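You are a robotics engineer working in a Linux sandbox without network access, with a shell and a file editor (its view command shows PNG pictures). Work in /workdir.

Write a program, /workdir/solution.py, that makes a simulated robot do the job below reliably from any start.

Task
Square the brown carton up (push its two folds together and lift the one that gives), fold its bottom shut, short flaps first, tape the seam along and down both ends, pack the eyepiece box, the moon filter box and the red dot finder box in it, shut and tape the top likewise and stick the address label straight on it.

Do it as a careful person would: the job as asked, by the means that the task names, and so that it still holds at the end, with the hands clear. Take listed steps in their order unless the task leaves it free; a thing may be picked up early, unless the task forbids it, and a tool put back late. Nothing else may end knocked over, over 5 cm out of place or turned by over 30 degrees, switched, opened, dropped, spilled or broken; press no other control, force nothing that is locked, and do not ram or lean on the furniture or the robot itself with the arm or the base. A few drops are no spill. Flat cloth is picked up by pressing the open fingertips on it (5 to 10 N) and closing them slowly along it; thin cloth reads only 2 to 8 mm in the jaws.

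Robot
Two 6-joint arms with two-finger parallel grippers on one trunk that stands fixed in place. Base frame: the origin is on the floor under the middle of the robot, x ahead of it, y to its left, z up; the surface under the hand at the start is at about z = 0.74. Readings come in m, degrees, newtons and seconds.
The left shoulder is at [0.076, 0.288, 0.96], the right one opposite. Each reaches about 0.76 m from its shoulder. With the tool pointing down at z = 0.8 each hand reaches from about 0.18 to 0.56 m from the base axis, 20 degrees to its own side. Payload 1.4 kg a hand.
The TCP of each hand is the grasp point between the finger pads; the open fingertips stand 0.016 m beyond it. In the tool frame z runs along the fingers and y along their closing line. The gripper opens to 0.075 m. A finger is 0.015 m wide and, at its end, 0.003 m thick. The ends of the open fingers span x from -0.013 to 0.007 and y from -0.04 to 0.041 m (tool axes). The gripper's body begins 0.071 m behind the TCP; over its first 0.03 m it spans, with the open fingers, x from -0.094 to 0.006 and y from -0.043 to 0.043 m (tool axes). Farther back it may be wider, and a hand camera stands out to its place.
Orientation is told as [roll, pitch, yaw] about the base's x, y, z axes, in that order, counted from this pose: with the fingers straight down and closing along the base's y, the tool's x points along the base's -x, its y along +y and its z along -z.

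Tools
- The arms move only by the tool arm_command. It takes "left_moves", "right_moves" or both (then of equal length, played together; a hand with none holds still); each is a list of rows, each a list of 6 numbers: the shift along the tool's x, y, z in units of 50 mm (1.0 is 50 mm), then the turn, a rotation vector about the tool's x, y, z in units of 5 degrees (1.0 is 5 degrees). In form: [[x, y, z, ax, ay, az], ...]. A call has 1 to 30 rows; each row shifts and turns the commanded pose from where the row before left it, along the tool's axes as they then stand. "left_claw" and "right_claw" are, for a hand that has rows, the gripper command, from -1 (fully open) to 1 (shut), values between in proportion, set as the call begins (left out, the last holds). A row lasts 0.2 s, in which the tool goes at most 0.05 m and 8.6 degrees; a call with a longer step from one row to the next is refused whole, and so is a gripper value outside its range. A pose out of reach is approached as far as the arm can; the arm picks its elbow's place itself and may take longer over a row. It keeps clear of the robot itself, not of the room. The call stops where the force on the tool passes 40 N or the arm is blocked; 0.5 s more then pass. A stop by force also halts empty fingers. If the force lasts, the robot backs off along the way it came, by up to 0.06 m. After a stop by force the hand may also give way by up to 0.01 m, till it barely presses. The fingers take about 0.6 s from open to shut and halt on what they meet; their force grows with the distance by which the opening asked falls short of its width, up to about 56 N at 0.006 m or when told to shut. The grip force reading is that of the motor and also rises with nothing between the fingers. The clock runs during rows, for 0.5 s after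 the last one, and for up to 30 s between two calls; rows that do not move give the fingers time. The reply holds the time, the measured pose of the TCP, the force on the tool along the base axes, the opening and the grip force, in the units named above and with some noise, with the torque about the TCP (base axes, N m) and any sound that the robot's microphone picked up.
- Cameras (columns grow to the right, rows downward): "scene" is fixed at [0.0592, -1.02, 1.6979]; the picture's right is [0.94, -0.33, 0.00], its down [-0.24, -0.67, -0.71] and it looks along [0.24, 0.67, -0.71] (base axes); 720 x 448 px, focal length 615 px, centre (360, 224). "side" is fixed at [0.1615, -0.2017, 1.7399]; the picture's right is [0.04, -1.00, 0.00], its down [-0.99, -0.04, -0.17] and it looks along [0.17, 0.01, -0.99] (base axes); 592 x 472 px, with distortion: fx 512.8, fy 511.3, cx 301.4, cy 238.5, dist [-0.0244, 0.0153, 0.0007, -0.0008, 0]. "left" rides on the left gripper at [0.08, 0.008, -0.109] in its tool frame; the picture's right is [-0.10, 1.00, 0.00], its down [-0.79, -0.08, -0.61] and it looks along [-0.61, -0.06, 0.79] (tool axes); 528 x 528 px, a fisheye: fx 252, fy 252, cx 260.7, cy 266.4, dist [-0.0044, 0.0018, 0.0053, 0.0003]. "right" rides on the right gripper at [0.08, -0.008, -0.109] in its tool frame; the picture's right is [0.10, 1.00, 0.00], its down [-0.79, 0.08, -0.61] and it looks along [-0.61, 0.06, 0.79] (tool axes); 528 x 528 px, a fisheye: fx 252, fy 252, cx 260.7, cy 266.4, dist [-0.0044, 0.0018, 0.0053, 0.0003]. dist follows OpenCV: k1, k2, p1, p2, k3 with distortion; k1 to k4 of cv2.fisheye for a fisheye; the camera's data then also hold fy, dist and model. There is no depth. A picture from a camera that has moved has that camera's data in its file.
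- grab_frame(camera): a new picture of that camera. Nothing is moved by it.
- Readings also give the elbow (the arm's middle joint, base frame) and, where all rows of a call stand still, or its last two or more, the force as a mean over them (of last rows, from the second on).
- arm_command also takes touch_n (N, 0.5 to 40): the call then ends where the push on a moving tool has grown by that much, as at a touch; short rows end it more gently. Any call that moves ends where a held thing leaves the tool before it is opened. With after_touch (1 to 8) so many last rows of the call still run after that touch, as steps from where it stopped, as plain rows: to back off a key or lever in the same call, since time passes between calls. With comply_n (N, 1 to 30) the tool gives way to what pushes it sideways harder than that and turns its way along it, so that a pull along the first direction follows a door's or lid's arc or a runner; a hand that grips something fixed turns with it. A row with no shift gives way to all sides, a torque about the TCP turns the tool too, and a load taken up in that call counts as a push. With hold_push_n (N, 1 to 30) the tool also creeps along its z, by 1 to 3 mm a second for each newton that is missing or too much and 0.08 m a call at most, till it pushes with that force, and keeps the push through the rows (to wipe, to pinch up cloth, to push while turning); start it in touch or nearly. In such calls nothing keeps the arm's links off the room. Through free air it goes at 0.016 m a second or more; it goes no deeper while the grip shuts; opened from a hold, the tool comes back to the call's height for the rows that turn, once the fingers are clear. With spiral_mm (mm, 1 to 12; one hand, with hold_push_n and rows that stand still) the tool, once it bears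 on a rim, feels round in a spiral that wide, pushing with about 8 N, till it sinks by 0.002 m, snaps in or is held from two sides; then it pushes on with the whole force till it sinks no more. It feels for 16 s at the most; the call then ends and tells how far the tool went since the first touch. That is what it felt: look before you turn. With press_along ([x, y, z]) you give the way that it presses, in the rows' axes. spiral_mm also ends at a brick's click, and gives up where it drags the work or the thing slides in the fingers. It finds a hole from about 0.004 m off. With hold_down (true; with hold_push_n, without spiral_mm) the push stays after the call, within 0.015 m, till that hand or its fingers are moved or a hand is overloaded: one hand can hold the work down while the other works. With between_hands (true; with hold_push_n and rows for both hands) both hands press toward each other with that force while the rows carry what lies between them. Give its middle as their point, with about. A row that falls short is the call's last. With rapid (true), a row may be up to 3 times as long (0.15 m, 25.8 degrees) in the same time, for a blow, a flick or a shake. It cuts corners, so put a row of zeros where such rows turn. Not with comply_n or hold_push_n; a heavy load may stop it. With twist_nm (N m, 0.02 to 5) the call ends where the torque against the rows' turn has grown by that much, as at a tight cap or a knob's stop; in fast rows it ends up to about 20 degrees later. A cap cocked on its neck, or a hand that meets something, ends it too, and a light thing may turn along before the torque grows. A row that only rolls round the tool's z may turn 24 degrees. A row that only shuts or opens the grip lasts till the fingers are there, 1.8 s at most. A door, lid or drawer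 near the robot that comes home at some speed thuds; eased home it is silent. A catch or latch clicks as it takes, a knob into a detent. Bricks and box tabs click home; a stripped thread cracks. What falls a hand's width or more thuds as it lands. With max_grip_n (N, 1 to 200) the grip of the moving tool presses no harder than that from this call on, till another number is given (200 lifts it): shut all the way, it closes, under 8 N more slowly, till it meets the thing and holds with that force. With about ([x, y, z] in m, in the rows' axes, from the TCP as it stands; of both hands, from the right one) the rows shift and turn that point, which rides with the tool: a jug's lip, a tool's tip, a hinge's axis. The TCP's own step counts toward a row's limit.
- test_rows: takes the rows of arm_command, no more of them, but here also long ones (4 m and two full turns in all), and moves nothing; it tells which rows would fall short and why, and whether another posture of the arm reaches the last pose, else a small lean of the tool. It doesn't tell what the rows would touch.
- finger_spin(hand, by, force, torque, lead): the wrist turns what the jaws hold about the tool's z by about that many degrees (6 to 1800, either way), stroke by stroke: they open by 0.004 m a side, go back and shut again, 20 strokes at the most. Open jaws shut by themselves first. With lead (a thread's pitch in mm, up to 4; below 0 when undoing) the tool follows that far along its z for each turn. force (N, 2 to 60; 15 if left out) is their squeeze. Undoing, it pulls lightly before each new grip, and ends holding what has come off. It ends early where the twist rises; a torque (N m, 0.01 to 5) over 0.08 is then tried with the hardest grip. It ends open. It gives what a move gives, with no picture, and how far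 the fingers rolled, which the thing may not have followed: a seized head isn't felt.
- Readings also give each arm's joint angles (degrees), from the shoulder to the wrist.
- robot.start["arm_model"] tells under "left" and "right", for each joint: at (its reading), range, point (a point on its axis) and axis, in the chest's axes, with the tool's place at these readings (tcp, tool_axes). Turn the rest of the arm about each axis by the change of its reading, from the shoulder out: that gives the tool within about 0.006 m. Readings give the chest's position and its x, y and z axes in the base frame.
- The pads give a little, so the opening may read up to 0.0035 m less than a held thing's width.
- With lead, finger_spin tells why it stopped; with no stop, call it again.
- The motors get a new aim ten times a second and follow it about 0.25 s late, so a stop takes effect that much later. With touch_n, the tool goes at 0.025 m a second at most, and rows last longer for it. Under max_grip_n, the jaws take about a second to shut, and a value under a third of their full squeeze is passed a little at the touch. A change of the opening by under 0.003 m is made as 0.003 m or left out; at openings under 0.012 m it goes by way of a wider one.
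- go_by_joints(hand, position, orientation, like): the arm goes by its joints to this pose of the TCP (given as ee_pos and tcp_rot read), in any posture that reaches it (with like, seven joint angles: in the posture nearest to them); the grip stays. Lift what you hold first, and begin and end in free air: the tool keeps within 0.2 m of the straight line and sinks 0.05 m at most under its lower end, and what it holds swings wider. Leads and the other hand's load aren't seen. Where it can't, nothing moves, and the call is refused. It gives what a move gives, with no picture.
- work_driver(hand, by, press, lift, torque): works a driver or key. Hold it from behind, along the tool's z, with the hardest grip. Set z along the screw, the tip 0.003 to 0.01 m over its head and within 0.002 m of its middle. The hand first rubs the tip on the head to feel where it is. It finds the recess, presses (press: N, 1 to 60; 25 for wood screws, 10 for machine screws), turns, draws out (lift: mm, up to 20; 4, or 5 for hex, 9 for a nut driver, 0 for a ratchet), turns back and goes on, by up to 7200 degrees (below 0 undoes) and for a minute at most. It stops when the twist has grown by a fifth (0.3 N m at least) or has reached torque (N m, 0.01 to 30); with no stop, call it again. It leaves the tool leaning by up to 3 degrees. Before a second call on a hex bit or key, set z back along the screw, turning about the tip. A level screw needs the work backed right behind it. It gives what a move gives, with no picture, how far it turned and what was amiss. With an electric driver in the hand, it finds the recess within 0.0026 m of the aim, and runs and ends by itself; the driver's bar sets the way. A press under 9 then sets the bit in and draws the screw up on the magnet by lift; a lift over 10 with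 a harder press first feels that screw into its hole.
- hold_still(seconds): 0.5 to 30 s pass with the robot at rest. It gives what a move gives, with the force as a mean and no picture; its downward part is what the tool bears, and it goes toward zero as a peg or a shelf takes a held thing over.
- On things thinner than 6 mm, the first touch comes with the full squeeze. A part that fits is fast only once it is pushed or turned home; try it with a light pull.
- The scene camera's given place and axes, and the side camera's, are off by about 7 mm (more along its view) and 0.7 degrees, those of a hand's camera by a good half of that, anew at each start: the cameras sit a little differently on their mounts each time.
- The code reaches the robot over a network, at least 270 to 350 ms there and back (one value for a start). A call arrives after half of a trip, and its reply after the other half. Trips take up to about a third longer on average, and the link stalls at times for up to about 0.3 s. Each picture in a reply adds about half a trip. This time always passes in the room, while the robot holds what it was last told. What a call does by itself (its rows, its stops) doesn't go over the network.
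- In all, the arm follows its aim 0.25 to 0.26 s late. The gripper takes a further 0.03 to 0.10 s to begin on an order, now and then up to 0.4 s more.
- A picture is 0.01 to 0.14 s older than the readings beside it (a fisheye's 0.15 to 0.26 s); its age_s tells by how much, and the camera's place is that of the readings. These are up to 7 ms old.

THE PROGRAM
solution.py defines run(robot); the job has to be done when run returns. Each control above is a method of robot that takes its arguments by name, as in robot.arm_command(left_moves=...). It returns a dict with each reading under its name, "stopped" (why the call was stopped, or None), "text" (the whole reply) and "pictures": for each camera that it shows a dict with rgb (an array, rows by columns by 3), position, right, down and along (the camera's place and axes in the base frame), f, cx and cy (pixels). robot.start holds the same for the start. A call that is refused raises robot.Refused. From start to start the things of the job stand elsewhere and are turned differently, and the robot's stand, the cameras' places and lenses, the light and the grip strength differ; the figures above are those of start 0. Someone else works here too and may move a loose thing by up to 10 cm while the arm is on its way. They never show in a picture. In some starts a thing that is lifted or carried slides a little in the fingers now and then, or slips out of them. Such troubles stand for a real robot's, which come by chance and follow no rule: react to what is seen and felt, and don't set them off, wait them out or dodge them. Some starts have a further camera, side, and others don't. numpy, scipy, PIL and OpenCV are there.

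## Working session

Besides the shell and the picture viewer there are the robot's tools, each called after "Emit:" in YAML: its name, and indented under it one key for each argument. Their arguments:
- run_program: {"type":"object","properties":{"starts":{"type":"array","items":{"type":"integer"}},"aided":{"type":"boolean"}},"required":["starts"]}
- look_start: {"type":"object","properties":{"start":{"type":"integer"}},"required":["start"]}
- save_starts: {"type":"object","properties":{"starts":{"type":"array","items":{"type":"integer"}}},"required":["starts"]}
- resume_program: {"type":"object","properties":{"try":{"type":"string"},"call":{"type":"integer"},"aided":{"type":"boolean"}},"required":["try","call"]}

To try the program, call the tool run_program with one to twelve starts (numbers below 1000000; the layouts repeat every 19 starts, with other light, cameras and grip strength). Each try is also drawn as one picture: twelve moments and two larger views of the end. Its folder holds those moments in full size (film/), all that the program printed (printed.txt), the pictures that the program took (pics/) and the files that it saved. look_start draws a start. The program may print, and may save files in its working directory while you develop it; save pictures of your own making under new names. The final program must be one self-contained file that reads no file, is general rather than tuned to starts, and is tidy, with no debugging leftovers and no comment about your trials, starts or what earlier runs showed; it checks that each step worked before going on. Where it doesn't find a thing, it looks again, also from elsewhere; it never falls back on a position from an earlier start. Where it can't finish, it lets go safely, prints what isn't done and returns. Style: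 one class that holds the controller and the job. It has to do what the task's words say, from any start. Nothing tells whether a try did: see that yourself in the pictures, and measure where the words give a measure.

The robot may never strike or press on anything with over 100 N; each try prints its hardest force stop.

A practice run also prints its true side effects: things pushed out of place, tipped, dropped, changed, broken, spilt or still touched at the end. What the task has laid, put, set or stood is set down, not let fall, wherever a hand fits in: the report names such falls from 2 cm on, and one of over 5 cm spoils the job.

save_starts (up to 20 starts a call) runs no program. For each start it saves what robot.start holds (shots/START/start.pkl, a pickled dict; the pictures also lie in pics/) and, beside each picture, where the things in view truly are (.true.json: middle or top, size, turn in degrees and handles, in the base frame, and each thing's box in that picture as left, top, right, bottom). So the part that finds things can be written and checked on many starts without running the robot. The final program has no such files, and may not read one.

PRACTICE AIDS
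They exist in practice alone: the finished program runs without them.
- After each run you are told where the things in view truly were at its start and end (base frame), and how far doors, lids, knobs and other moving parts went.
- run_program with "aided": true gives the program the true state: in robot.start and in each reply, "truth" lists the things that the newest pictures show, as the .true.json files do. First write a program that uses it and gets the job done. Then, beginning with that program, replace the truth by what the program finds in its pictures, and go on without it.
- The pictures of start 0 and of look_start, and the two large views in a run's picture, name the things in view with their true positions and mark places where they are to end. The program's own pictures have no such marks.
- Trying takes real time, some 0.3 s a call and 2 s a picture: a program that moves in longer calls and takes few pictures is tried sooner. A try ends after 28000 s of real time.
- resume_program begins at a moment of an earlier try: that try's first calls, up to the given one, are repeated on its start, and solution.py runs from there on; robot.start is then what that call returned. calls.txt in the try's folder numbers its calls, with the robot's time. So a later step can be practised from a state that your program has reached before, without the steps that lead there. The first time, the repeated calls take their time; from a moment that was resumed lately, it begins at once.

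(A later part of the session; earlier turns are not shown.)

```bash
cd /workdir && wc -l src/*.py && ls runs | tail -20 && cat src/g_job.py
```

```text
   205 src/a_geometry.py
   145 src/b_things.py
   395 src/c_vision.py
   224 src/d_planning.py
   349 src/e_strokes.py
   357 src/f_control.py
   829 src/g_job.py
  2504 total
082_start201
082_start202
082_start203
082_start204
082_start205
082_start207
082_start208
083_start190
084_start209
084_start210
084_start211
084_start212
084_start213
084_start214
084_start215
084_start216
084_start217
084_start218
084_start219
084_start220

    # ------------------------------------------------------------ choosing places

    def room(self, thing, *but):
        """The gap between the thing and the nearest other one, the table apart."""
        return distance(thing.points, self.boxes("table", *but)).min()

    def inside_edge(self, thing, along, across):
        """How far the given extent of the thing, along and across its yaw, stays from the table's front edge."""
        return thing.centre[0] - abs(along * cos(thing.yaw)) - abs(across * sin(thing.yaw)) - self.things["table"].centre[0]

    @staticmethod
    def rated(options, rate, most):
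        """Of (cost, option) pairs, the one that costs least once what rate gives for its option is added."""
        best = (np.inf, None)
        for count, (cost, option) in enumerate(sorted(options, key=lambda pair: pair[0])):
            if cost >= best[0] - 0.5 or count >= most * (1 if best[0] < cost + 8 else 4):
                break
            best = min(best, (cost + rate(option), option), key=lambda pair: pair[0])
        return best

    def cheapest(self, options, rate, most=25):
        best = self.rated(options, rate, most)[1]
        if best is None:
            raise Unfinished("there is no place where the hands can get at the work")
        return best

    def least_cost(self, reaches, boxes):
        """What the cheapest of several reaches costs, each of which offers one orientation."""
        return self.rated([(reach.dislike[0], reach) for reach in reaches], lambda reach: plan([reach], boxes) - reach.dislike[0], 40)[0]

    def best_way(self, ways, but=("carton",), beside=False):
        """The cheapest of several lists of reaches, planned."""
        return self.cheapest([(0, way) for way in ways], lambda way: self.plan(*way, but=but, beside=beside))

    def flat_places(self):
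        """Places for the flat carton, each after how far it would have to be drawn."""
        for x, y, yaw in itertools.product(np.arange(0.33, 0.53, 0.02), np.arange(-0.3, -0.08, 0.015), (-100, -90, -80)):
            there = self.carton.changed([0, 1, 3], (x, y, yaw))
            if self.inside_edge(there, 0.18, 0.05) > 0.02:
                yield (norm(there.centre - self.carton.centre) + abs(yaw - self.carton.yaw) * 0.002) / 0.05, there

    def squaring_cost(self, carton, but=("carton",)):
        """What it costs to square the flat carton up at its place, and then to take it by a flap."""
        lack, boxes = max(0.02 - min(self.room(lying(carton, corner), *but) for corner in (2, 25)), 0), self.boxes(*but)
        if lack > 0.018:
            return np.inf
        squared = lying(carton.changed(0, carton.centre[0] - 0.008), 88)
        taking = min(plan([pinching(self.hands[LEFT], [flaps_at(squared, [NEAR], -bend)], NEAR, 0)], boxes) for bend in (0, 9))
        return plan(squaring(self.hands, carton), boxes) + (lack / 0.008) ** 2 - 4 + np.clip(taking / 2 - 3, 0, 10)

    def stations(self, height):
        """Places for the upright carton where it can be shut and taped, each after how likely that is to be hard."""
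        for x, y, yaw in itertools.product(np.arange(0.32, 0.57, 0.02), np.arange(-0.225, -0.02, 0.015), range(121, 142, 4)):
            carton = Thing(carton_parts, (x, y, height), yaw, shape=[90] + [0] * 8)
            aside = y + 0.145 - 0.008 * (yaw - 130) + 0.25 * (x - 0.4) - 0.4 * (STANDING - height)
            inside, room = self.inside_edge(carton, 0.11, 0.08), self.room(carton, "carton")
            if abs(aside) < 0.07 and inside > -0.035 and room > 0.01:
                lack = np.hypot(max(0.06 - room, 0), max(0.005 - inside, 0))
                yield (lack / 0.02) ** 2 + (aside / 0.03) ** 2 + ((x - 0.41) / 0.06) ** 2 + ((yaw - 129) / 8) ** 2, carton

    def station(self, height):
        return self.cheapest(self.stations(height), self.shutting_cost, 15)

    def remembered(self, choose, *arguments):
        """The place that this way of choosing gave when it was first asked."""
        key = choose.__name__, *np.round(arguments, 2)
        if key not in self.chosen:
            self.chosen[key] = choose(*arguments)
        return self.chosen[key]

    # ------------------------------------------------------------ squaring the carton and standing it up

    def drag(self, target):
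        reaches = dragging(self.hands, self.carton, target)
        self.begin(*self.best_way([reaches]))
        self.carry_on(reaches, 1, 3)
        self.carry_on(reaches, 3, speed=STEADY)
        self.track(target)

    def push_folds(self, slant):
        """Pushes the carton's two folds together and lifts the one that gives."""
        def span():
            return norm(self.where(lifter, lifter.steps[4]) - self.where(stop, stop.steps[4]))

        stop, lifter = reaches = self.best_way([squaring(self.hands, self.carton, slant)])
        carton, along = self.carton, heading(self.carton.yaw)
        self.begin(*reaches)
        self.feel({reach: reach.steps[1] for reach in reaches})
        opened = self.carry_on(reaches, 2, 4) and span() > norm(np.subtract(*folds(carton))) - 0.8 * OVERLAP
        if opened:
            for reach in reaches:
                reach.bias += along * dot(self.where(reach, reach.steps[4]) - reach.steps[4].point, along)
            self.carry_on(reaches, 4, 8, 0.06, rest=3)
            before = span()
            opened = self.carry_on(reaches, 8, 12, 0.07) and (0.012 if carton.state[CORNER] < 30 else -0.02) < before - span() < 0.05
        if opened:
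            self.carry_on(reaches, 12, None, 0.08, rest=3)
            self.withdraw({LEFT: 0.005 * Z, RIGHT: 0.15 * along})
            carton = carton.changed(slice(2), (carton.centre + self.where(stop, stop.steps[4]) - folds(carton)[0])[:2])
        else:
            self.follow({reach: [reach.steps[4]._replace(force=ZERO)] for reach in reaches}, 0.07)
        self.withdraw({LEFT: 0.02 * Z - 0.02 * along, RIGHT: 0.02 * Z + 0.02 * along})
        self.track(*(lying(carton, corner) for corner in np.arange(2, 68, 5)[::-1 if opened else 1]))

    def overbend(self):
        """Takes the walls so far past square that they spring back to about square."""
        reaches = self.best_way([overbending(self.hands, self.carton)])
        self.begin(*reaches)
        self.carry_on(reaches, 1, 3)
        self.carry_on(reaches, 3, 7, 0.06)
        self.carry_on(reaches, 7, 10, 0.12)
        self.call("hold_still", seconds=8 if self.carton.state[CORNER] > 70 else 3)
        self.carry_on(reaches, 10, speed=STEADY)
        self.track(*(lying(self.carton, corner) for corner in range(88, 30, -5)))

    def make_room(self):
        """Draws the flat carton to where its folds are good to get at, and first moves the gun away if it is too near."""
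        cost, target = self.rated(self.flat_places(), self.squaring_cost, 250)
        if cost > 6 and not self.gun_home and distance((target or self.carton).points, self.things["gun"].boxes).min() < 0.07:
            target = self.cheapest(self.flat_places(), partial(self.squaring_cost, but=("carton", "gun")), 250)
            self.move_gun(self.gun_aside(self.find("gun", RIGHT), target))
            self.track(self.carton)
        for _ in range(3):
            if not target or self.squaring_cost(self.carton) < self.squaring_cost(target) + 4:
                return
            self.drag(target)

    def square(self):
        for slant in (-7, -11, -3):
            if self.carton.state[CORNER] < 15:
                self.make_room()
            if self.carton.state[CORNER] < 52:
                self.push_folds(slant)
            if 52 <= self.carton.state[CORNER] < 81:
                self.overbend()
            if self.carton.state[CORNER] >= 81:
                return
        if self.carton.state[CORNER] < 76:
            raise Unfinished("the carton could not be squared")

    def swing(self, cartons, pivot, gain=0.0):
        """Carries the carton, between two fingertips, through these poses and lets go."""
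        def span():
            return norm(np.subtract(*(self.where(reach, reach.steps[1]) for reach in reaches)))

        reaches = self.best_way([squeezing(self.hands, cartons, pivot, follow) for follow in (1, 0.7, 0.4)])
        self.begin(*reaches)
        self.settle({reach: reach.steps[0] for reach in reaches})
        self.carry_on(reaches, 1, 3)
        self.feel({reach: reach.steps[2] for reach in reaches})
        held = span()
        for index in range(3, len(cartons) + 2):
            if not self.carry_on(reaches, index, index + 1, 0.07, gain=gain) or span() < held - 0.025:
                break
        self.follow({reach: [reach.steps[index]._replace(force=ZERO)] for reach in reaches})
        self.withdraw({reach.hand.name: -0.03 * reach.steps[index].way for reach in reaches})

    def shutting_cost(self, carton):
        """What it costs to tape the seam and, where they still stand, to fold the flaps that are hard to get at."""
        boxes, flaps = self.boxes("carton"), carton.state[FLAPS:]
        cost = sum(plan(way, boxes) for way in taping(self.hands, carton))
        for flap, folded in ((FAR, ENDS), (RIGHT_END, [LEFT_END])):
            if cost < np.inf and flaps[flap] < FOLDED:
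                before = flaps_at(carton, folded, 90 if flap == FAR else 55)
                cost += min(plan(folding(self.hands, before, name, flap), boxes) for name in HANDS)
        if cost < np.inf and flaps[RIGHT_END] < 80:
            cost += plan(overfolding(self.hands, flaps_at(carton, ENDS, 55)), boxes)
        return cost

    def shift(self, target):
        """Shifts the upright carton as far towards the target as the hands can take it in one go."""
        def poses(share):
            return [between(self.carton, target, part) for part in np.linspace(0, share, 4)]

        share = self.cheapest([(12 * (1 - share), share) for share in (1, 0.7, 0.5, 0.3)], lambda share: min(
            plan(squeezing(self.hands, poses(share), ZERO, follow), self.boxes("carton")) for follow in (1, 0.4)))
        cartons = poses(share)
        across = cartons[-1].axes[:, 1]
        self.swing(cartons + cartons[-1:], ZERO, 0.7 * np.outer(across, across))
        self.track(cartons[-1])

    def bring_to_station(self):
        for worse in (4, 4, 7, 12, FEASIBLE):
            if (cost := self.shutting_cost(self.carton)) < 8:
                return
            station = self.carton.changed(slice(4), self.remembered(self.station, self.carton.centre[2]).state[:4])
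            if cost < self.shutting_cost(station) + worse:
                return
            self.shift(station)
        raise Unfinished("the carton could not be brought to where it can be shut and taped")

    def raisings(self, start, end):
        """Ways to take the lying carton by its upper long flap and to stand it up, each after what it costs."""
        swept = [box for carton in raising(start, end, 0) for box in carton.boxes]
        return [((bend / 7) ** 2, [pinching(self.hands[name], raising(start, end, bend), NEAR, aside), waiting(self.hands[OTHER[name]], swept)])
                for bend, aside, name in itertools.product((0, 5, 9, 14), (0, -0.05, 0.05), HANDS)]

    def raising_cost(self, end, start):
        return min(plan(way, self.boxes("carton")) + cost for cost, way in self.raisings(start, end)[::6])

    def bring_within_reach(self, end):
        """Shifts the lying carton if it is much easier to stand up from elsewhere."""
        if (cost := self.raising_cost(end, self.carton)) > 12:
            places = []
            for x, y, yaw in itertools.product(*[np.arange(-0.06, 0.07, 0.02)] * 2, (0, -12, 12)):
                there = self.carton.changed(slice(4), self.carton.state[:4] + (x, y, 0, yaw))
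                if self.inside_edge(there, 0.105, 0.126) > 0 and self.room(there, "carton") > 0.012:
                    places.append(((np.hypot(x, y) / 0.04) ** 2 + (yaw / 15) ** 2, there))
            less, there = self.rated(places, partial(self.raising_cost, end), 20)
            if less < cost - 5:
                with contextlib.suppress(Unfinished):
                    self.shift(there)

    @contextlib.contextmanager
    def pinch(self, *reaches):
        """Takes hold of flaps at the second steps of the reaches; afterwards lets go and leaves."""
        for index in (0, 1):
            self.settle({reach: reach.steps[index] for reach in reaches})
        try:
            for reach in reaches:
                self.grip(reach.hand.set(0), 35)
            yield
        finally:
            for reach in reaches:
                self.grip(reach.hand)
        self.carry_on(reaches, -1, speed=STEADY)

    def stand_up(self, *choice):
        """Stands the lying carton, with the end up that faces the robot, at the place that is chosen so."""
        if not self.lies():
            return
        station = self.remembered(*choice)
        end = self.carton.changed(slice(6), station.state[:6]).changed(3, station.yaw - 180)
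        self.bring_within_reach(end)
        start = self.carton
        holder, idle = self.cheapest(self.raisings(start, end), lambda way: self.plan(*way, but=["carton"]))
        self.begin(holder, idle)
        with self.pinch(holder):
            self.carry_on([holder], 2, -2, STEADY)
            self.close_in({holder: holder.steps[-2]})
        self.track(end.changed(3, station.yaw), scans=() if end.state[FLAPS + 4] else [(CORNER, range(70, 111, 3))], instead=start)
        if self.lies():
            raise Unfinished("the carton did not stand up")

    def lies(self):
        return self.carton.state[5] == 90

    def lay_down(self):
        """Lays the carton, which stands on its top flaps, on a long wall with those flaps towards the robot."""
        if self.lies():
            return
        standing, station = self.carton, self.remembered(self.packing_place)
        start = Thing(carton_parts, self.carton.centre, self.carton.yaw - 180, 0, 180, [90] + [0] * 4 + [90] * 4)
        boxes, options = self.boxes("carton"), []
        pivot, upright = vec(0, 0.035, -0.02), start.changed(slice(6), station.state[:6] - 180 * np.eye(6)[3])
        for x, y, yaw in itertools.product(np.arange(0.46, 0.59, 0.015), np.arange(-0.24, -0.03, 0.02), (-90, -80, -70, -60)):
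            end = start.changed(slice(6), (x, y, GROUND + WIDTH / 2, yaw, 0, 90))
            if self.inside_edge(end, 0.105, 0.126) > 0.01:
                options.append((((x - 0.48) / 0.03) ** 2 + ((y - start.centre[1]) / 0.07) ** 2 + ((yaw + 75) / 20) ** 2, end))

        def rate(end):
< truncated lines 292-568 >
...gun_aside(self, sight, target):
        """A place for the gun that is well away from the flat carton and from the target to which that is to be drawn."""
        gun, carton, options = self.things["gun"], np.vstack([self.carton.points, target.points]), []
        for x, y, yaw in itertools.product(np.arange(-0.07, 0.04, 0.015), np.arange(-0.16, 0, 0.015), range(-15, 91, 15)):
            there = gun.changed(slice(4), gun.state[:4] + (x, y, 0, yaw))
            if self.inside_edge(there, 0, 0) > 0.1:
                options.append(((max(0.065 - distance(carton, there.boxes).min(), 0) / 0.012) ** 2 + (np.hypot(x, y) / 0.1) ** 2, there))
        return self.gun_place(sight, options, lambda there: self.gun_cost([gun, there], TURNING_GRIPS))

    def gun_ways(self, guns, costs):
        """Ways to take the gun, given in one or more poses, with each of the grips, whose further costs are given."""
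        for grip, cost in costs.items():
            reach = taking(self.hands[RIGHT].set(GUN_OPENING), guns, gun_grip(*grip))
            reach.dislike += cost
            yield reach

    def gun_cost(self, guns, costs):
        return self.least_cost(self.gun_ways(guns, costs), self.boxes("gun"))

    def take_gun(self, costs, *targets):
        self.take("gun", RIGHT, self.gun_ways([self.things["gun"], *targets], costs), HANDLE, GUN_WEIGHT)
        self.gun_home = self.gun_home or self.load.origin

    def move_gun(self, target):
        self.take_gun(TURNING_GRIPS, target)
        self.put(target)
        self.find("gun", RIGHT)

    def return_gun(self):
        if self.gun_home:
            self.find("gun", RIGHT)
            self.move_gun(self.gun_home)
            gun = self.things["gun"]
            if norm(gun.centre - self.gun_home.centre) > 0.025 or abs(wrapped(gun.yaw - self.gun_home.yaw)) > 15:
                raise Unfinished("the gun is not back in its place")

    def line_up(self, *guns):
        """Looks along the seam at the gun and makes up for how far its roller is to one side. Says whether it sits as it was taken."""
        arm, held, holding, across = self.arm(RIGHT), self.held(RIGHT), self.hands[RIGHT], heading(self.carton.yaw + 90)
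        roller, spread = held.centre + held.axes @ ROLLER, vec(0.012, 0.012, 0.008, 3, 3, 3)
        gun = Thing(partial(placed, held.boxes, -roller, np.eye(3)), roller)
        self.face(roller + 0.04 * Z, {LEFT: heading(self.carton.yaw) + 0.8 * Z}, 0.2)
        self.hands[RIGHT] = holding.set(holding.width)
        sight = self.glance([LEFT])
        self.hands[RIGHT] = holding
        carton = sight.locate([self.carton], (0.014, 0.014, 0), others=gun.boxes)[0]
        gun = sight.locate([gun], (0.03, 0.03, 0), spread, carton.boxes)[0]
        (carton, gun), scores = sight.fit([carton, gun], [ON_TABLE, spread], reaches=(3, 2, 2))
        error = (gun.centre - carton.centre) @ carton.axes[:, 1] - (roller - self.carton.centre) @ across
        if min(scores) > 0.33:
            for reach in guns:
                reach.at = (roller + error * across - arm.tcp) @ arm.axes
        return scores[1] > 0.33 and abs(error) < 0.036

    def roll(self, gun, steps, speed=GENTLE, rest=0):
        """Rolls the gun through the steps and steers it back onto the seam after each."""
        across = heading(self.carton.yaw + 90)
        for step in steps:
            self.follow({gun: [step]}, speed, 0.7 * np.outer(across, across), rest)

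    def roll_onto_top(self, gun, below, above, on):
        """Feels for the wall at the step below its edge, and rolls round that edge, higher each time it catches."""
        seam = heading(self.carton.yaw)
        self.roll(gun, [below], 0.07)
        start = self.where(gun, below)
        gun.bias = gun.bias + seam * dot(start - below.point, seam)
        for lift in range(4):
            self.follow({gun: [above._replace(point=above.point + lift * (0.005 * Z + 0.004 * seam))]}, 0.03)
            if dot(self.where(gun, above) - start, seam) > 0.011:
                self.roll(gun, [on._replace(point=on.point + lift * 0.004 * seam)])
                if dot(self.where(gun, on) - start, seam) > 0.014:
                    return
        raise Unfinished("the gun's roller caught on an edge")

    def roll_off_top(self, gun, edge):
        """Rolls on till the roller drops off the top, and takes its last place there for the edge."""
        seam, top = heading(self.carton.yaw), self.where(gun, edge)
        for shift in np.arange(-0.016, 0.05, 0.011):
            self.roll(gun, [edge._replace(point=edge.point + shift * seam)])
            if self.where(gun, edge)[2] < top[2] - 0.008:
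                miss = top + PLY * Z - edge.point
                gun.bias = gun.bias + seam * dot(miss, seam) + Z * miss[2]
                return
            top = self.where(gun, edge)
        raise Unfinished("the gun's roller did not get off the top")

    def hold_down(self, reach, step):
        """Brings a fingertip straight down on the step's place, and only then presses."""
        self.close_in({reach: lifted(step, 0.02)}, STEADY, 0.004)
        self.follow({reach: [lifted(step, 0, 0.1), step]}, STEADY)

    def lay_tape(self):
        (gun, astride), (onward, beside) = stages = taping(self.hands, self.carton)
        for reaches in stages:
            self.plan(*reaches, but=["carton"])
        seam = heading(self.carton.yaw)
        self.begin(gun, astride)
        self.settle({gun: gun.steps[0]})
        if not self.line_up(gun, onward) and not self.failed:
            raise Unfinished("the gun has turned in the fingers")
        self.begin(astride)
        self.settle({gun: gun.steps[1], astride: astride.steps[0]}, STEADY)
        self.carry_on([astride], 1, 2, 0.06)
        self.hands[LEFT] = astride.hand.set(0.046)
        if not self.carry_on([astride], 2):
            raise Unfinished("the flaps could not be pressed shut")
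        self.carton, self.sounds, free = flaps_at(self.carton, range(4), 90), "", gun.bias
        self.roll(gun, gun.steps[2:3], rest=3)
        self.roll(gun, gun.steps[3:5])
        if "rip" not in self.sounds:
            raise Unfinished("no tape was heard to run off on the first end")
        self.roll_onto_top(gun, *gun.steps[5:8])
        self.roll(gun, gun.steps[8:])
        if norm(self.where(gun, gun.steps[-1]) - gun.steps[-1].point) > 0.04:
            raise Unfinished("the tape did not get onto the top")
        self.follow({astride: astride.steps[::-1]}, 0.12)
        self.line_up(onward)
        self.begin(beside)
        onward.bias = gun.bias + seam * dot(free - gun.bias, seam)
        self.roll(onward, onward.steps[1:4], 0.07)
        wide, close = beside.steps[4::2]
        self.hold_down(beside, wide)
        self.roll_off_top(onward, onward.steps[4])
        self.roll(onward, onward.steps[5:6])
        self.follow({beside: [lifted(wide, 0), lifted(wide, 0.02)]}, 0.12)
        self.hold_down(beside, close)
        self.roll(onward, onward.steps[6:8])
        self.carry_on([onward], 8, 10)
        self.carry_on([onward], 10, speed=STEADY)
        self.follow({beside: [lifted(close, 0), lifted(close, 0.02), beside.steps[0]]}, 0.12)

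    def taped(self):
        """Whether the tape shows along the seam and down the end where it was cut."""
        shut = flaps_at(self.carton, range(4), 90)
        sight = self.track(shut, scans=[(FLAPS + flap, range(90, 39, -10)) for flap in (FAR, NEAR)],
                           sides={**SIDES, LEFT: heading(shut.yaw) + 0.7 * Z}, away=0.25)
        spots = [(along, LID, Z) for along in np.linspace(-0.09, 0.09, 7)]
        spots += [(LENGTH / 2 + PLY, LID - down, X) for down in (0.015, 0.025, 0.035)]
        for along, up, normal in spots:
            points = self.carton.centre + vec(*[(along, across, up) for across in (-0.011, 0.011, -0.046, 0.046)]) @ self.carton.axes.T
            if sight.redder(points[:2], points[2:], self.carton.axes @ normal) < 0.2:
                return False
        self.carton = flaps_at(self.carton, range(4), 90)
        return True

    def tape(self):
        if self.carton.state[FLAPS + FAR] > 75 and self.taped():
            return
        self.fold((FAR, NEAR), FOLDED, 2)
        self.bring_to_station()
        sight = self.find("gun", RIGHT)
        if self.gun_cost([self.things["gun"]], {TAPING_GRIP: 0}) > 8:
            self.move_gun(self.gun_rest(sight))
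        self.take_gun({TAPING_GRIP: 0})
        self.lay_tape()
        self.put(self.load.origin)
        if not self.taped():
            raise Unfinished("the tape does not run all the way")

    # ------------------------------------------------------------ labelling

    def label_place(self, aside):
        """The label on the top, along the seam and mostly on one flap."""
        return Thing(solid, self.carton.centre + self.carton.axes @ vec(0, aside, LID + LABEL[2]), self.carton.yaw + 90, shape=LABEL, colour="white")

    def label_way(self):
        """The best grip on the label and the best side of the seam for it."""
        def rate(option):
            return (plan([peeling(self.hands[LEFT], self.things["feeder"], option[0])], self.boxes("feeder"))
                    + plan([labelling(self.hands[LEFT], self.label_place(option[1]), option[0])], self.boxes()))

        return self.cheapest([((azimuth / 25) ** 2, (label_grip(azimuth, flip), aside))
                              for azimuth in range(-60, 46, 15) for flip in (0, 180) for aside in (0.024, -0.024)], rate, 32)

    def label_stayed(self, sight):
        """Whether the label shows on its feeder more than in the fingers."""
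        spots = vec(*itertools.product((-0.02, 0, 0.02), (-0.015, 0, 0.015), [0.001]))
        on_feeder, in_fingers = (sight.share(label.centre + spots @ label.axes.T, "white", self.boxes("feeder", "carton"))
                                 for label in (self.things["feeder"], self.held(LEFT)))
        return on_feeder > in_fingers

    def peel_label(self, grip):
        feeder = self.things["feeder"]
        peeler, = self.best_way([[peeling(self.hands[LEFT], feeder, grip)]], ["feeder"], beside=True)
        self.begin(peeler)
        self.aim_at("feeder", peeler)
        self.settle({peeler: peeler.steps[1]})
        label = Thing(solid, ZERO, shape=LABEL, colour="white")
        self.grip(peeler.hand.set(0, in_tool(label, PINCH - TIP * grip[:, 2], grip)))
        self.load = Load("label", LEFT, self.held(LEFT), 0.02)
        self.carry_on([peeler], 2)

    def held(self, hand):
        """The thing in the hand, where it is now."""
        arm, held = self.arm(hand), self.hands[hand].held
        return held.posed(arm.tcp + arm.axes @ held.centre, arm.axes @ held.axes)

    def press(self, label, places):
        """Presses on the label at these places along it, and stays on the last."""
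        presser, = self.best_way([[pressing(self.hands[RIGHT], label, places, 8)]], beside=True)
        self.begin(presser)
        self.carry_on([presser], 1, -1)

    def hover_label(self, goal, grip):
        layer, = self.best_way([[labelling(self.hands[LEFT], goal, grip)]], ())
        layer.hand = self.hands[LEFT]
        self.begin(layer)
        return layer

    def stick_label(self):
        self.park(RIGHT)
        self.find("feeder", LEFT)
        grip, aside = self.label_way()
        self.peel_label(grip)
        self.hover_label(self.label_place(aside), grip)
        if self.label_stayed(self.track(self.carton, sides={RIGHT: SIDES[RIGHT]})):
            self.grip(self.hands[LEFT].set(0.02))
            self.load = None
            raise Unfinished("the label stayed on its feeder")
        goal = self.label_place(aside)
        layer = self.hover_label(goal, grip)
        self.close_in({layer: layer.steps[0]})
        layer.axes = turn(Z, wrapped(goal.yaw - self.held(LEFT).yaw, 180)) @ layer.axes
        self.carry_on([layer], 1, 4)
        self.press(goal, (0.045, 0.026, 0.007))
        self.grip(layer.hand.set(0.014))
        layer.hand, self.load = self.hands[LEFT], None
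        self.carry_on([layer], 4, 5)
        self.carry_on([layer], 5, speed=STEADY)
        self.withdraw({RIGHT: 0.02 * Z})
        self.park(LEFT)
        self.press(goal, (-0.012, -0.03, -0.047))
        self.withdraw({RIGHT: 0.04 * Z})

    def check_label(self):
        sight = self.track(self.carton)
        label, score = sight.locate([self.label_place(0)], (0.05, 0.05, 20))
        if score < 0.45 or abs(wrapped(label.yaw - self.carton.yaw - 90, 180)) > 5:
            raise Unfinished("the label is not straight on the carton")

    # ------------------------------------------------------------ the whole job

    def let_go(self):
        """Takes the hands off the work and puts a load back where it came from."""
        if not self.withdraw({name: 0.035 * Z - 0.02 * self.arm(name).axes[:, 2] for name in HANDS}):
            for name in HANDS:
                any(self.withdraw({name: shift}) for shift in (vec(0.01, 0, 0.04), vec(0.035, 0, 0.03), vec(-0.02, 0, 0.03)))
        if self.load:
            self.put(self.load.origin)

    def steps(self):
        def shutting(end):
            return [(f"fold the short {end} flaps", self.fold_short_flaps), (f"fold the long {end} flaps", self.fold_long_flaps),
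                    (f"tape the {end}", self.tape)]

        return [("find the things", self.survey), ("square the carton up", self.square),
                ("stand it bottom up", partial(self.stand_up, self.station, STANDING)), *shutting("bottom"),
                ("lay it down", self.lay_down), ("stand it on its bottom", partial(self.stand_up, self.packing_place)),
                *((f"pack the {name}", partial(self.stow, name)) for name in STOWAGE),
                *shutting("top"), ("put the tape gun back", self.return_gun), ("stick the label on", self.stick_label),
                ("check the label", self.check_label), ("take the hands away", partial(self.park, *HANDS))]

    def do(self, words, step):
        """Tries a step till it works, a few times at most and each time in another way, and says whether it did."""
        self.failed = ()
        for attempt in range(7):
            try:
                self.begun = ()
                if attempt and "carton" in self.things:
                    self.track(self.carton, scans=[(FLAPS + flap, range(-28, 113, 4)) for flap in range(4) if not self.lies()])
                step()
                return True
            except Unfinished as trouble:
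                print(f"Trying to {words}: {trouble}.")
            self.failed += self.begun
            with contextlib.suppress(Unfinished):
                self.let_go()
        return False

    def run(self):
        steps = self.steps()
        while steps and self.do(*steps[0]):
            del steps[0]
        if steps:
            with contextlib.suppress(Unfinished):
                self.park(*HANDS)
            print("Not done: " + "; ".join(words for words, _ in steps) + ".")


def run(robot):
    Job(robot).run()
```

```bash
cd /workdir && sed -n 290,570p src/g_job.py
```

```text
            lead = min(lead + 16, angles[-1] + 16, goal)
            steps = {reach: reach.step(lead) for reach in reaches}
            if not self.follow({reach: [step] for reach, step in steps.items()}, 0.06):
                break
            tips = {reach: self.where(reach, step, FLEX) for reach, step in steps.items()}
            shift = sum(tips[reach] - reach.point for reach in reaches if reach not in folds) * np.ones(3) @ wall[:, 1] * wall[:, 1]
            angles.append(np.mean([fold.angle(tips[fold] - shift) for fold in folds]))
            for reach in reaches:
                miss = (reach.step(angles[-1]).point - tips[reach]) @ wall
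                reach.bias = np.clip(reach.bias + wall @ (miss * (0.7, 0.5, 0.25)), -0.04, 0.04)
            for fold in folds:
                fold.effort = np.clip(fold.effort + 0.1 * (lead - angles[-1]), -1, 5)
        self.call("hold_still", seconds=seconds)
        for reach in reaches:
            reach.bias = ZERO
        back = np.linspace(angles[-1], 0.45 * angles[-1], 5)
        retreat = {reach: [*(reach.step(angle, 0.003) for angle in back), reach.step(back[-1], 0.02, 0.02)] for reach in reaches}
        if not self.follow(retreat, STEADY):
            self.follow(retreat, STEADY)
        rest, flaps = np.interp(seconds, (0, 4, 10), (0.52, 0.6, 0.63)) * angles[-1], [fold.flap for fold in folds]
        self.track(flaps_at(self.carton, flaps, rest), scans=[(FLAPS + flap, np.arange(-4, rest + 25, 4)) for flap in flaps])
        return angles[-1]

    def grip(self, hand, force=200):
        """Opens or shuts a hand where it stands and returns the opening that it reaches."""
        self.hands[hand.name] = hand
        claw = 1 if hand.held else 1 - 2 * hand.width / OPEN
        self.call("arm_command", **{f"{hand.name}_moves": [[0] * 6] * 4, f"{hand.name}_claw": claw}, max_grip_n=force)
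        return self.reading[f"{hand.name}_grip_width"]

    def fold(self, flaps, least, seconds):
        """Folds each of the flaps that is not yet at the least angle."""
        for flap in flaps:
            if self.carton.state[FLAPS + flap] < least:
                felt = self.bend([folding(self.hands, self.carton, name, flap) for name in HANDS], seconds)
                if flap in ENDS and felt < 15 and max(self.carton.state[FLAPS + FAR], self.carton.state[FLAPS + NEAR]) > -3:
                    self.spread()
                self.check_flaps([flap], least)

    def spread(self):
        """Bends the long flaps out, so that the short ones no longer catch on them."""
        reaches = self.best_way([spreading(self.hands, self.carton, aside) for aside in (0, 0.04)])
        self.begin(*reaches)
        with self.pinch(*reaches):
            self.carry_on(reaches, 2, -1)
        self.track(flaps_at(self.carton, (FAR, NEAR), -7), scans=[(FLAPS + flap, range(-28, 9, 4)) for flap in (FAR, NEAR)])

    def check_flaps(self, flaps, least):
        if min(self.carton.state[FLAPS + flap] for flap in flaps) < least:
            raise Unfinished("a flap is not folded far enough")

    def fold_short_flaps(self):
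        """The long flaps only get over the short ones if those rest level."""
        self.bring_to_station()
        self.fold(ENDS, 30, 0.5)
        for _ in range(2):
            self.bend([overfolding(self.hands, self.carton)], 9)
            if min(self.carton.state[FLAPS + flap] for flap in ENDS) > 86:
                return
        self.check_flaps(ENDS, 80)

    def fold_long_flaps(self):
        self.bring_to_station()
        self.fold((FAR, NEAR), FOLDED, 2)

    # ------------------------------------------------------------ taking things and putting them down

    def take(self, name, hand, ways, width, weight=0.0, force=200):
        """Takes a thing in the best of the given ways and lifts it."""
        self.park(OTHER[hand])
        reach, = self.best_way([[way] for way in ways], [name], beside=True)
        self.begin(reach)
        thing = self.aim_at(name, reach)
        above, around = reach.steps[:2]
        self.follow({reach: [above, around._replace(point=0.2 * above.point + 0.8 * around.point)]}, STEADY)
        if self.close_in({reach: around}, blocked=0.02) > 0.02:
            raise Unfinished(f"the fingers met something beside the {name}")
        arm = self.arm(hand)
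        if abs(self.grip(reach.hand.set(width, in_tool(thing, arm.tcp, arm.axes), weight), force) - width) > 0.007:
            self.grip(reach.hand)
            self.follow({reach: [above]}, STEADY)
            raise Unfinished(f"the fingers missed the {name}")
        self.load = Load(name, hand, self.things.pop(name), reach.hand.width)
        self.follow({reach: [above]}, 0.06)

    def set_down(self, reach, opening):
        """Lowers the load from the last step of the reach, which is just above its place, and lets go."""
        holding, last = reach.hand, reach.steps[-1]
        self.hands[holding.name] = holding.set(holding.width, holding.held)
        self.follow({reach: [last._replace(point=last.point - (HOVER + 0.006) * Z)]})
        self.grip(holding.set(opening))
        self.things[self.load.name], self.load = holding.held.posed(last.point - HOVER * Z, last.twist).changed([4, 5], 0), None
        self.follow({reach: reach.steps[::-1]}, 0.12)

    def put(self, target):
        reach = placing(self.hands[self.load.hand], [raised(target, 0.06), raised(target, HOVER)])
        self.begin(reach)
        self.close_in({reach: reach.steps[0]})
        self.carry_on([reach], 1, speed=STEADY)
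        self.set_down(reach, self.load.opening)

    def park(self, *names):
        self.begin(*self.best_way([[waiting(self.hands[name]) for name in names]], (), len(names) == 1))

    # ------------------------------------------------------------ packing

    def stowage(self, name):
        """The place for a box. The second one keeps its distance from where the first has come to lie."""
        (along, *rest), miss = STOWAGE[name], self.misses[0][0] if len(self.misses) == 1 else 0
        return along + np.clip(0.7 * miss, -0.007, 0.004), *rest

    def stowing_costs(self, name, carton):
        """What it costs to stow the box with each of the grips."""
        box, boxes, costs = Thing(solid, ZERO, shape=self.things[name].state[6:]), self.boxes(name, "carton") + carton.boxes, {}
        for grip in STOWING_GRIPS:
            holding = self.hands[LEFT].set(box.state[6] + 0.006, in_tool(box, *box_grip(box, *grip)))
            costs[grip] = self.rated(stowing(holding, carton, *self.stowage(name)), lambda reach: plan([reach], boxes), 30)[0]
        return costs

    def box_ways(self, boxes, costs):
        """Ways to take a box, given in one or more poses, with each of the grips, whose further costs are given."""
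        (width, _, height), label = boxes[0].state[6:], self.things["feeder"].boxes[0]
        for slack, tight in ((0.008 + 0.3 * height, 0), (0.012, 2)):
            hand = self.hands[LEFT].set(width + slack)
            for (grip, cost), flip in itertools.product(costs.items(), (0, 180)):
                reach = taking(hand, [box.changed(3, box.yaw + flip) for box in boxes], box_grip(boxes[0], *grip),
                               [label._replace(half=label.half + 0.008 * Z)])
                reach.dislike += cost + tight
                yield reach

    def taking_cost(self, name, boxes, costs, carton):
        return self.least_cost(self.box_ways(boxes, costs), self.boxes(name, "carton") + carton.boxes)

    def packing_place(self):
        """A place for the open carton where the left hand can reach its floor and, if possible, the goods beside it."""
        station, options = flaps_at(self.cheapest(self.stations(RESTING), lambda _: 0), range(4, 8), 90), []
        for x, y, yaw in itertools.product(np.arange(0.3, 0.53, 0.02), np.arange(-0.21, 0.02, 0.02), range(105, 156, 10)):
            carton = station.changed([0, 1, 3], (x, y, yaw))
            beyond, overhang = max(np.hypot(x - 0.06, y - 0.3) - 0.49, 0), max(-self.inside_edge(carton, 0.11, 0.08), 0)
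            if beyond < 0.1 and overhang < 0.028 and (room := self.room(carton, "carton")) > 0.015:
                lacks = vec(beyond / 0.035, overhang / 0.015, max(0.08 - room, 0) / 0.02, norm(carton.centre - station.centre) / 0.1)
                options.append((lacks @ lacks, carton))

        def rate(carton):
            total = plan(squeezing(self.hands, [carton], ZERO, 1), self.boxes("carton"))
            for name in GOODS:
                if total < np.inf and name in self.things:
                    costs, farther = (self.stowing_costs(name, carton.changed(1, carton.centre[1] - miss)) for miss in (0, 0.01))
                    costs = {grip: np.clip(farther[grip], cost, cost + 10) for grip, cost in costs.items()}
                    direct, restaged = self.taking_cost(name, [self.things[name]], costs, carton), min(costs.values()) + 8
                    total += direct if direct <= restaged else min(direct, restaged + self.taking_cost(name, [self.things[name]], MOVING_GRIPS, carton))
            return total

        return self.cheapest(options, rate)

    def restage(self, name, costs):
        """Moves a box to a free place on the table from which it can be taken for stowing."""
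        box, options = self.things[name], []
        for x, y, yaw in itertools.product(np.arange(0.26, 0.5, 0.03), np.arange(0.1, 0.42, 0.03), range(-90, 91, 30)):
            there = box.changed(slice(4), (x, y, TABLE + box.state[8] / 2, box.yaw + yaw))
            if self.inside_edge(there, 0.02, 0.05) > 0.02 and self.room(there, name) > 0.03:
                options.append(((norm(there.centre - box.centre) / 0.15) ** 2 + (yaw / 90) ** 2, there))
        there = self.cheapest(options, lambda there: self.taking_cost(name, [there], costs, self.carton)
                              + self.taking_cost(name, [box, there], MOVING_GRIPS, self.carton))
        self.take(name, LEFT, self.box_ways([box, there], MOVING_GRIPS), box.state[6], force=35)
        self.put(there)
        self.find(name, LEFT)

    def lay_flat(self, name):
        """Tips a box that has fallen on its side back onto its face."""
        box, size, ways = self.things[name], GOODS[name][0], []
        for way in (box.axes[:, 1], -box.axes[:, 1]):
            flat = box.changed([0, 1, 2, 6, 7, 8], (*(box.centre + 0.036 * way + (size[2] - box.state[8]) / 2 * Z), *size))
            ways.append((max(0.01 - self.room(raised(flat, BOARD[2]), name), 0) / 0.002, (tipping(self.hands[LEFT], box, way), flat)))
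        self.park(RIGHT)
        reach, flat = self.cheapest(ways, lambda way: self.plan(way[0], but=[name], beside=True))
        self.begin(reach)
        self.settle({reach: reach.steps[1]})
        self.carry_on([reach], 2)
        self.things[name] = flat
        self.find(name, LEFT)
        if self.things[name].state[8] > size[2]:
            raise Unfinished(f"the {name} stays on its side")

    def lower_in(self, name):
        if self.things[name].state[8] > GOODS[name][0][2]:
            self.lay_flat(name)
        if min(self.stowing_costs(name, self.carton).values()) > 16:
            self.shift(self.carton.changed(slice(4), self.packing_place().state[:4]))
        width, costs = self.things[name].state[6], self.stowing_costs(name, self.carton)
        if self.taking_cost(name, [self.things[name]], costs, self.carton) > min(costs.values()) + 7:
            self.restage(name, costs)
        self.take(name, LEFT, self.box_ways([self.things[name]], costs), width, force=35)
        reach = self.cheapest(stowing(self.hands[LEFT], self.carton, *self.stowage(name)), lambda reach: self.plan(reach, beside=True), 30)
        self.begin(reach)
        self.aim_at("carton", reach)
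        self.settle({reach: reach.steps[1]}, STEADY)
        self.carry_on([reach], 2, speed=0.06)
        if self.where(reach, reach.steps[2])[2] > reach.steps[2].point[2] + 0.025:
            self.follow({reach: reach.steps[1::-1]}, STEADY)
            raise Unfinished(f"the {name} caught on its way into the carton")
        self.set_down(reach, width + 0.006)

    def stow(self, name):
        def place():
            return (self.things[name].centre - self.carton.centre) @ self.carton.axes

        def inside():
            return (abs(place()) < vec(LENGTH, WIDTH, HEIGHT) / 2).all()

        try:
            self.find(name, LEFT)
        except Unfinished:
            if not inside():  # A box that was set down inside and shows nowhere else lies in the shade of the walls.
                raise
        if not inside():
            self.lower_in(name)
            sight = self.track(self.carton, sides={LEFT: Z})
            box, score = sight.locate([raised(self.things[name], -0.008)], (0.035, 0.035, 30), (0.01, 0.01, 0.004, 5), self.carton.boxes)
            if score < 0.25:
                raise Unfinished(f"the {name} does not show in the carton")
            self.things[name] = box
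        self.misses.append(place() - STOWAGE[name][0] * X)
        del self.things[name]

    # ------------------------------------------------------------ taping

    def gun_place(self, sight, options, rate):
        """The best of the places for the gun, away from whatever else shows on the table around it."""
        def outline(gun):
            return gun.boxes + placed([GUN_PLATE], gun.centre, gun.axes)

        gun, edge = self.things["gun"], self.things["table"].centre[0]
        points = gun.centre * (X + Y) + TABLE * Z + np.mgrid[-0.22:0.22:0.004, -0.34:0.04:0.004, :1].reshape(3, -1).T
        known = [box._replace(half=box.half + 0.012) for box in self.boxes("table", "wall") + outline(gun)]
        litter = np.vstack([sight.odd(points[points[:, 0] > edge + 0.02], known) + 0.02 * Z, ZERO])
        return self.cheapest([(cost + np.maximum(1 - distance(litter, outline(there)) / 0.025, 0).sum(), there)
                              for cost, there in options], rate, 60)

    def gun_rest(self, sight):
        """A place near the gun's own where it lies turned so that it can be taken for taping."""
        home, options = self.gun_home or self.things["gun"], []
        for x, y, yaw in itertools.product(np.arange(-0.09, 0.03, 0.02), np.arange(-0.02, 0.09, 0.02), range(35, 76, 10)):
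            gun = home.changed([0, 1, 3], (*(home.centre[:2] + (x, y)), yaw))
            if self.inside_edge(gun, 0, 0) > 0.06:
                options.append(((max(0.12 - self.room(gun, "gun"), 0) / 0.03) ** 2 + (np.hypot(x, y - 0.02) / 0.05) ** 2, gun))
        return self.gun_place(sight, options, lambda gun: self.gun_cost([gun], {TAPING_GRIP: 0})
                              + self.gun_cost([self.things["gun"], gun], TURNING_GRIPS))

    def gun_aside(self, sight, target):
        """A place for the gun that is well away from the flat carton and from the target to which that is to be drawn."""
        gun, carton, options = self.things["gun"], np.vstack([self.carton.points, target.points]), []
        for x, y, yaw in itertools.product(np.arange(-0.07, 0.04, 0.015), np.arange(-0.16, 0, 0.015), range(-15, 91, 15)):
            there = gun.changed(slice(4), gun.state[:4] + (x, y, 0, yaw))
            if self.inside_edge(there, 0, 0) > 0.1:
                options.append(((max(0.065 - distance(carton, there.boxes).min(), 0) / 0.012) ** 2 + (np.hypot(x, y) / 0.1) ** 2, there))
        return self.gun_place(sight, options, lambda there: self.gun_cost([gun, there], TURNING_GRIPS))

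    def gun_ways(self, guns, costs):
        """Ways to take the gun, given in one or more poses, with each of the grips, whose further costs are given."""
        for grip, cost in costs.items():
            reach = taking(self.hands[RIGHT].set(GUN_OPENING), guns, gun_grip(*grip))
            reach.dislike += cost
            yield reach

    def gun_cost(self, guns, costs):
        return self.least_cost(self.gun_ways(guns, costs), self.boxes("gun"))

    def take_gun(self, costs, *targets):
        self.take("gun", RIGHT, self.gun_ways([self.things["gun"], *targets], costs), HANDLE, GUN_WEIGHT)
        self.gun_home = self.gun_home or self.load.origin

    def move_gun(self, target):
        self.take_gun(TURNING_GRIPS, target)
        self.put(target)
        self.find("gun", RIGHT)

    def return_gun(self):
        if self.gun_home:
            self.find("gun", RIGHT)
            self.move_gun(self.gun_home)
```

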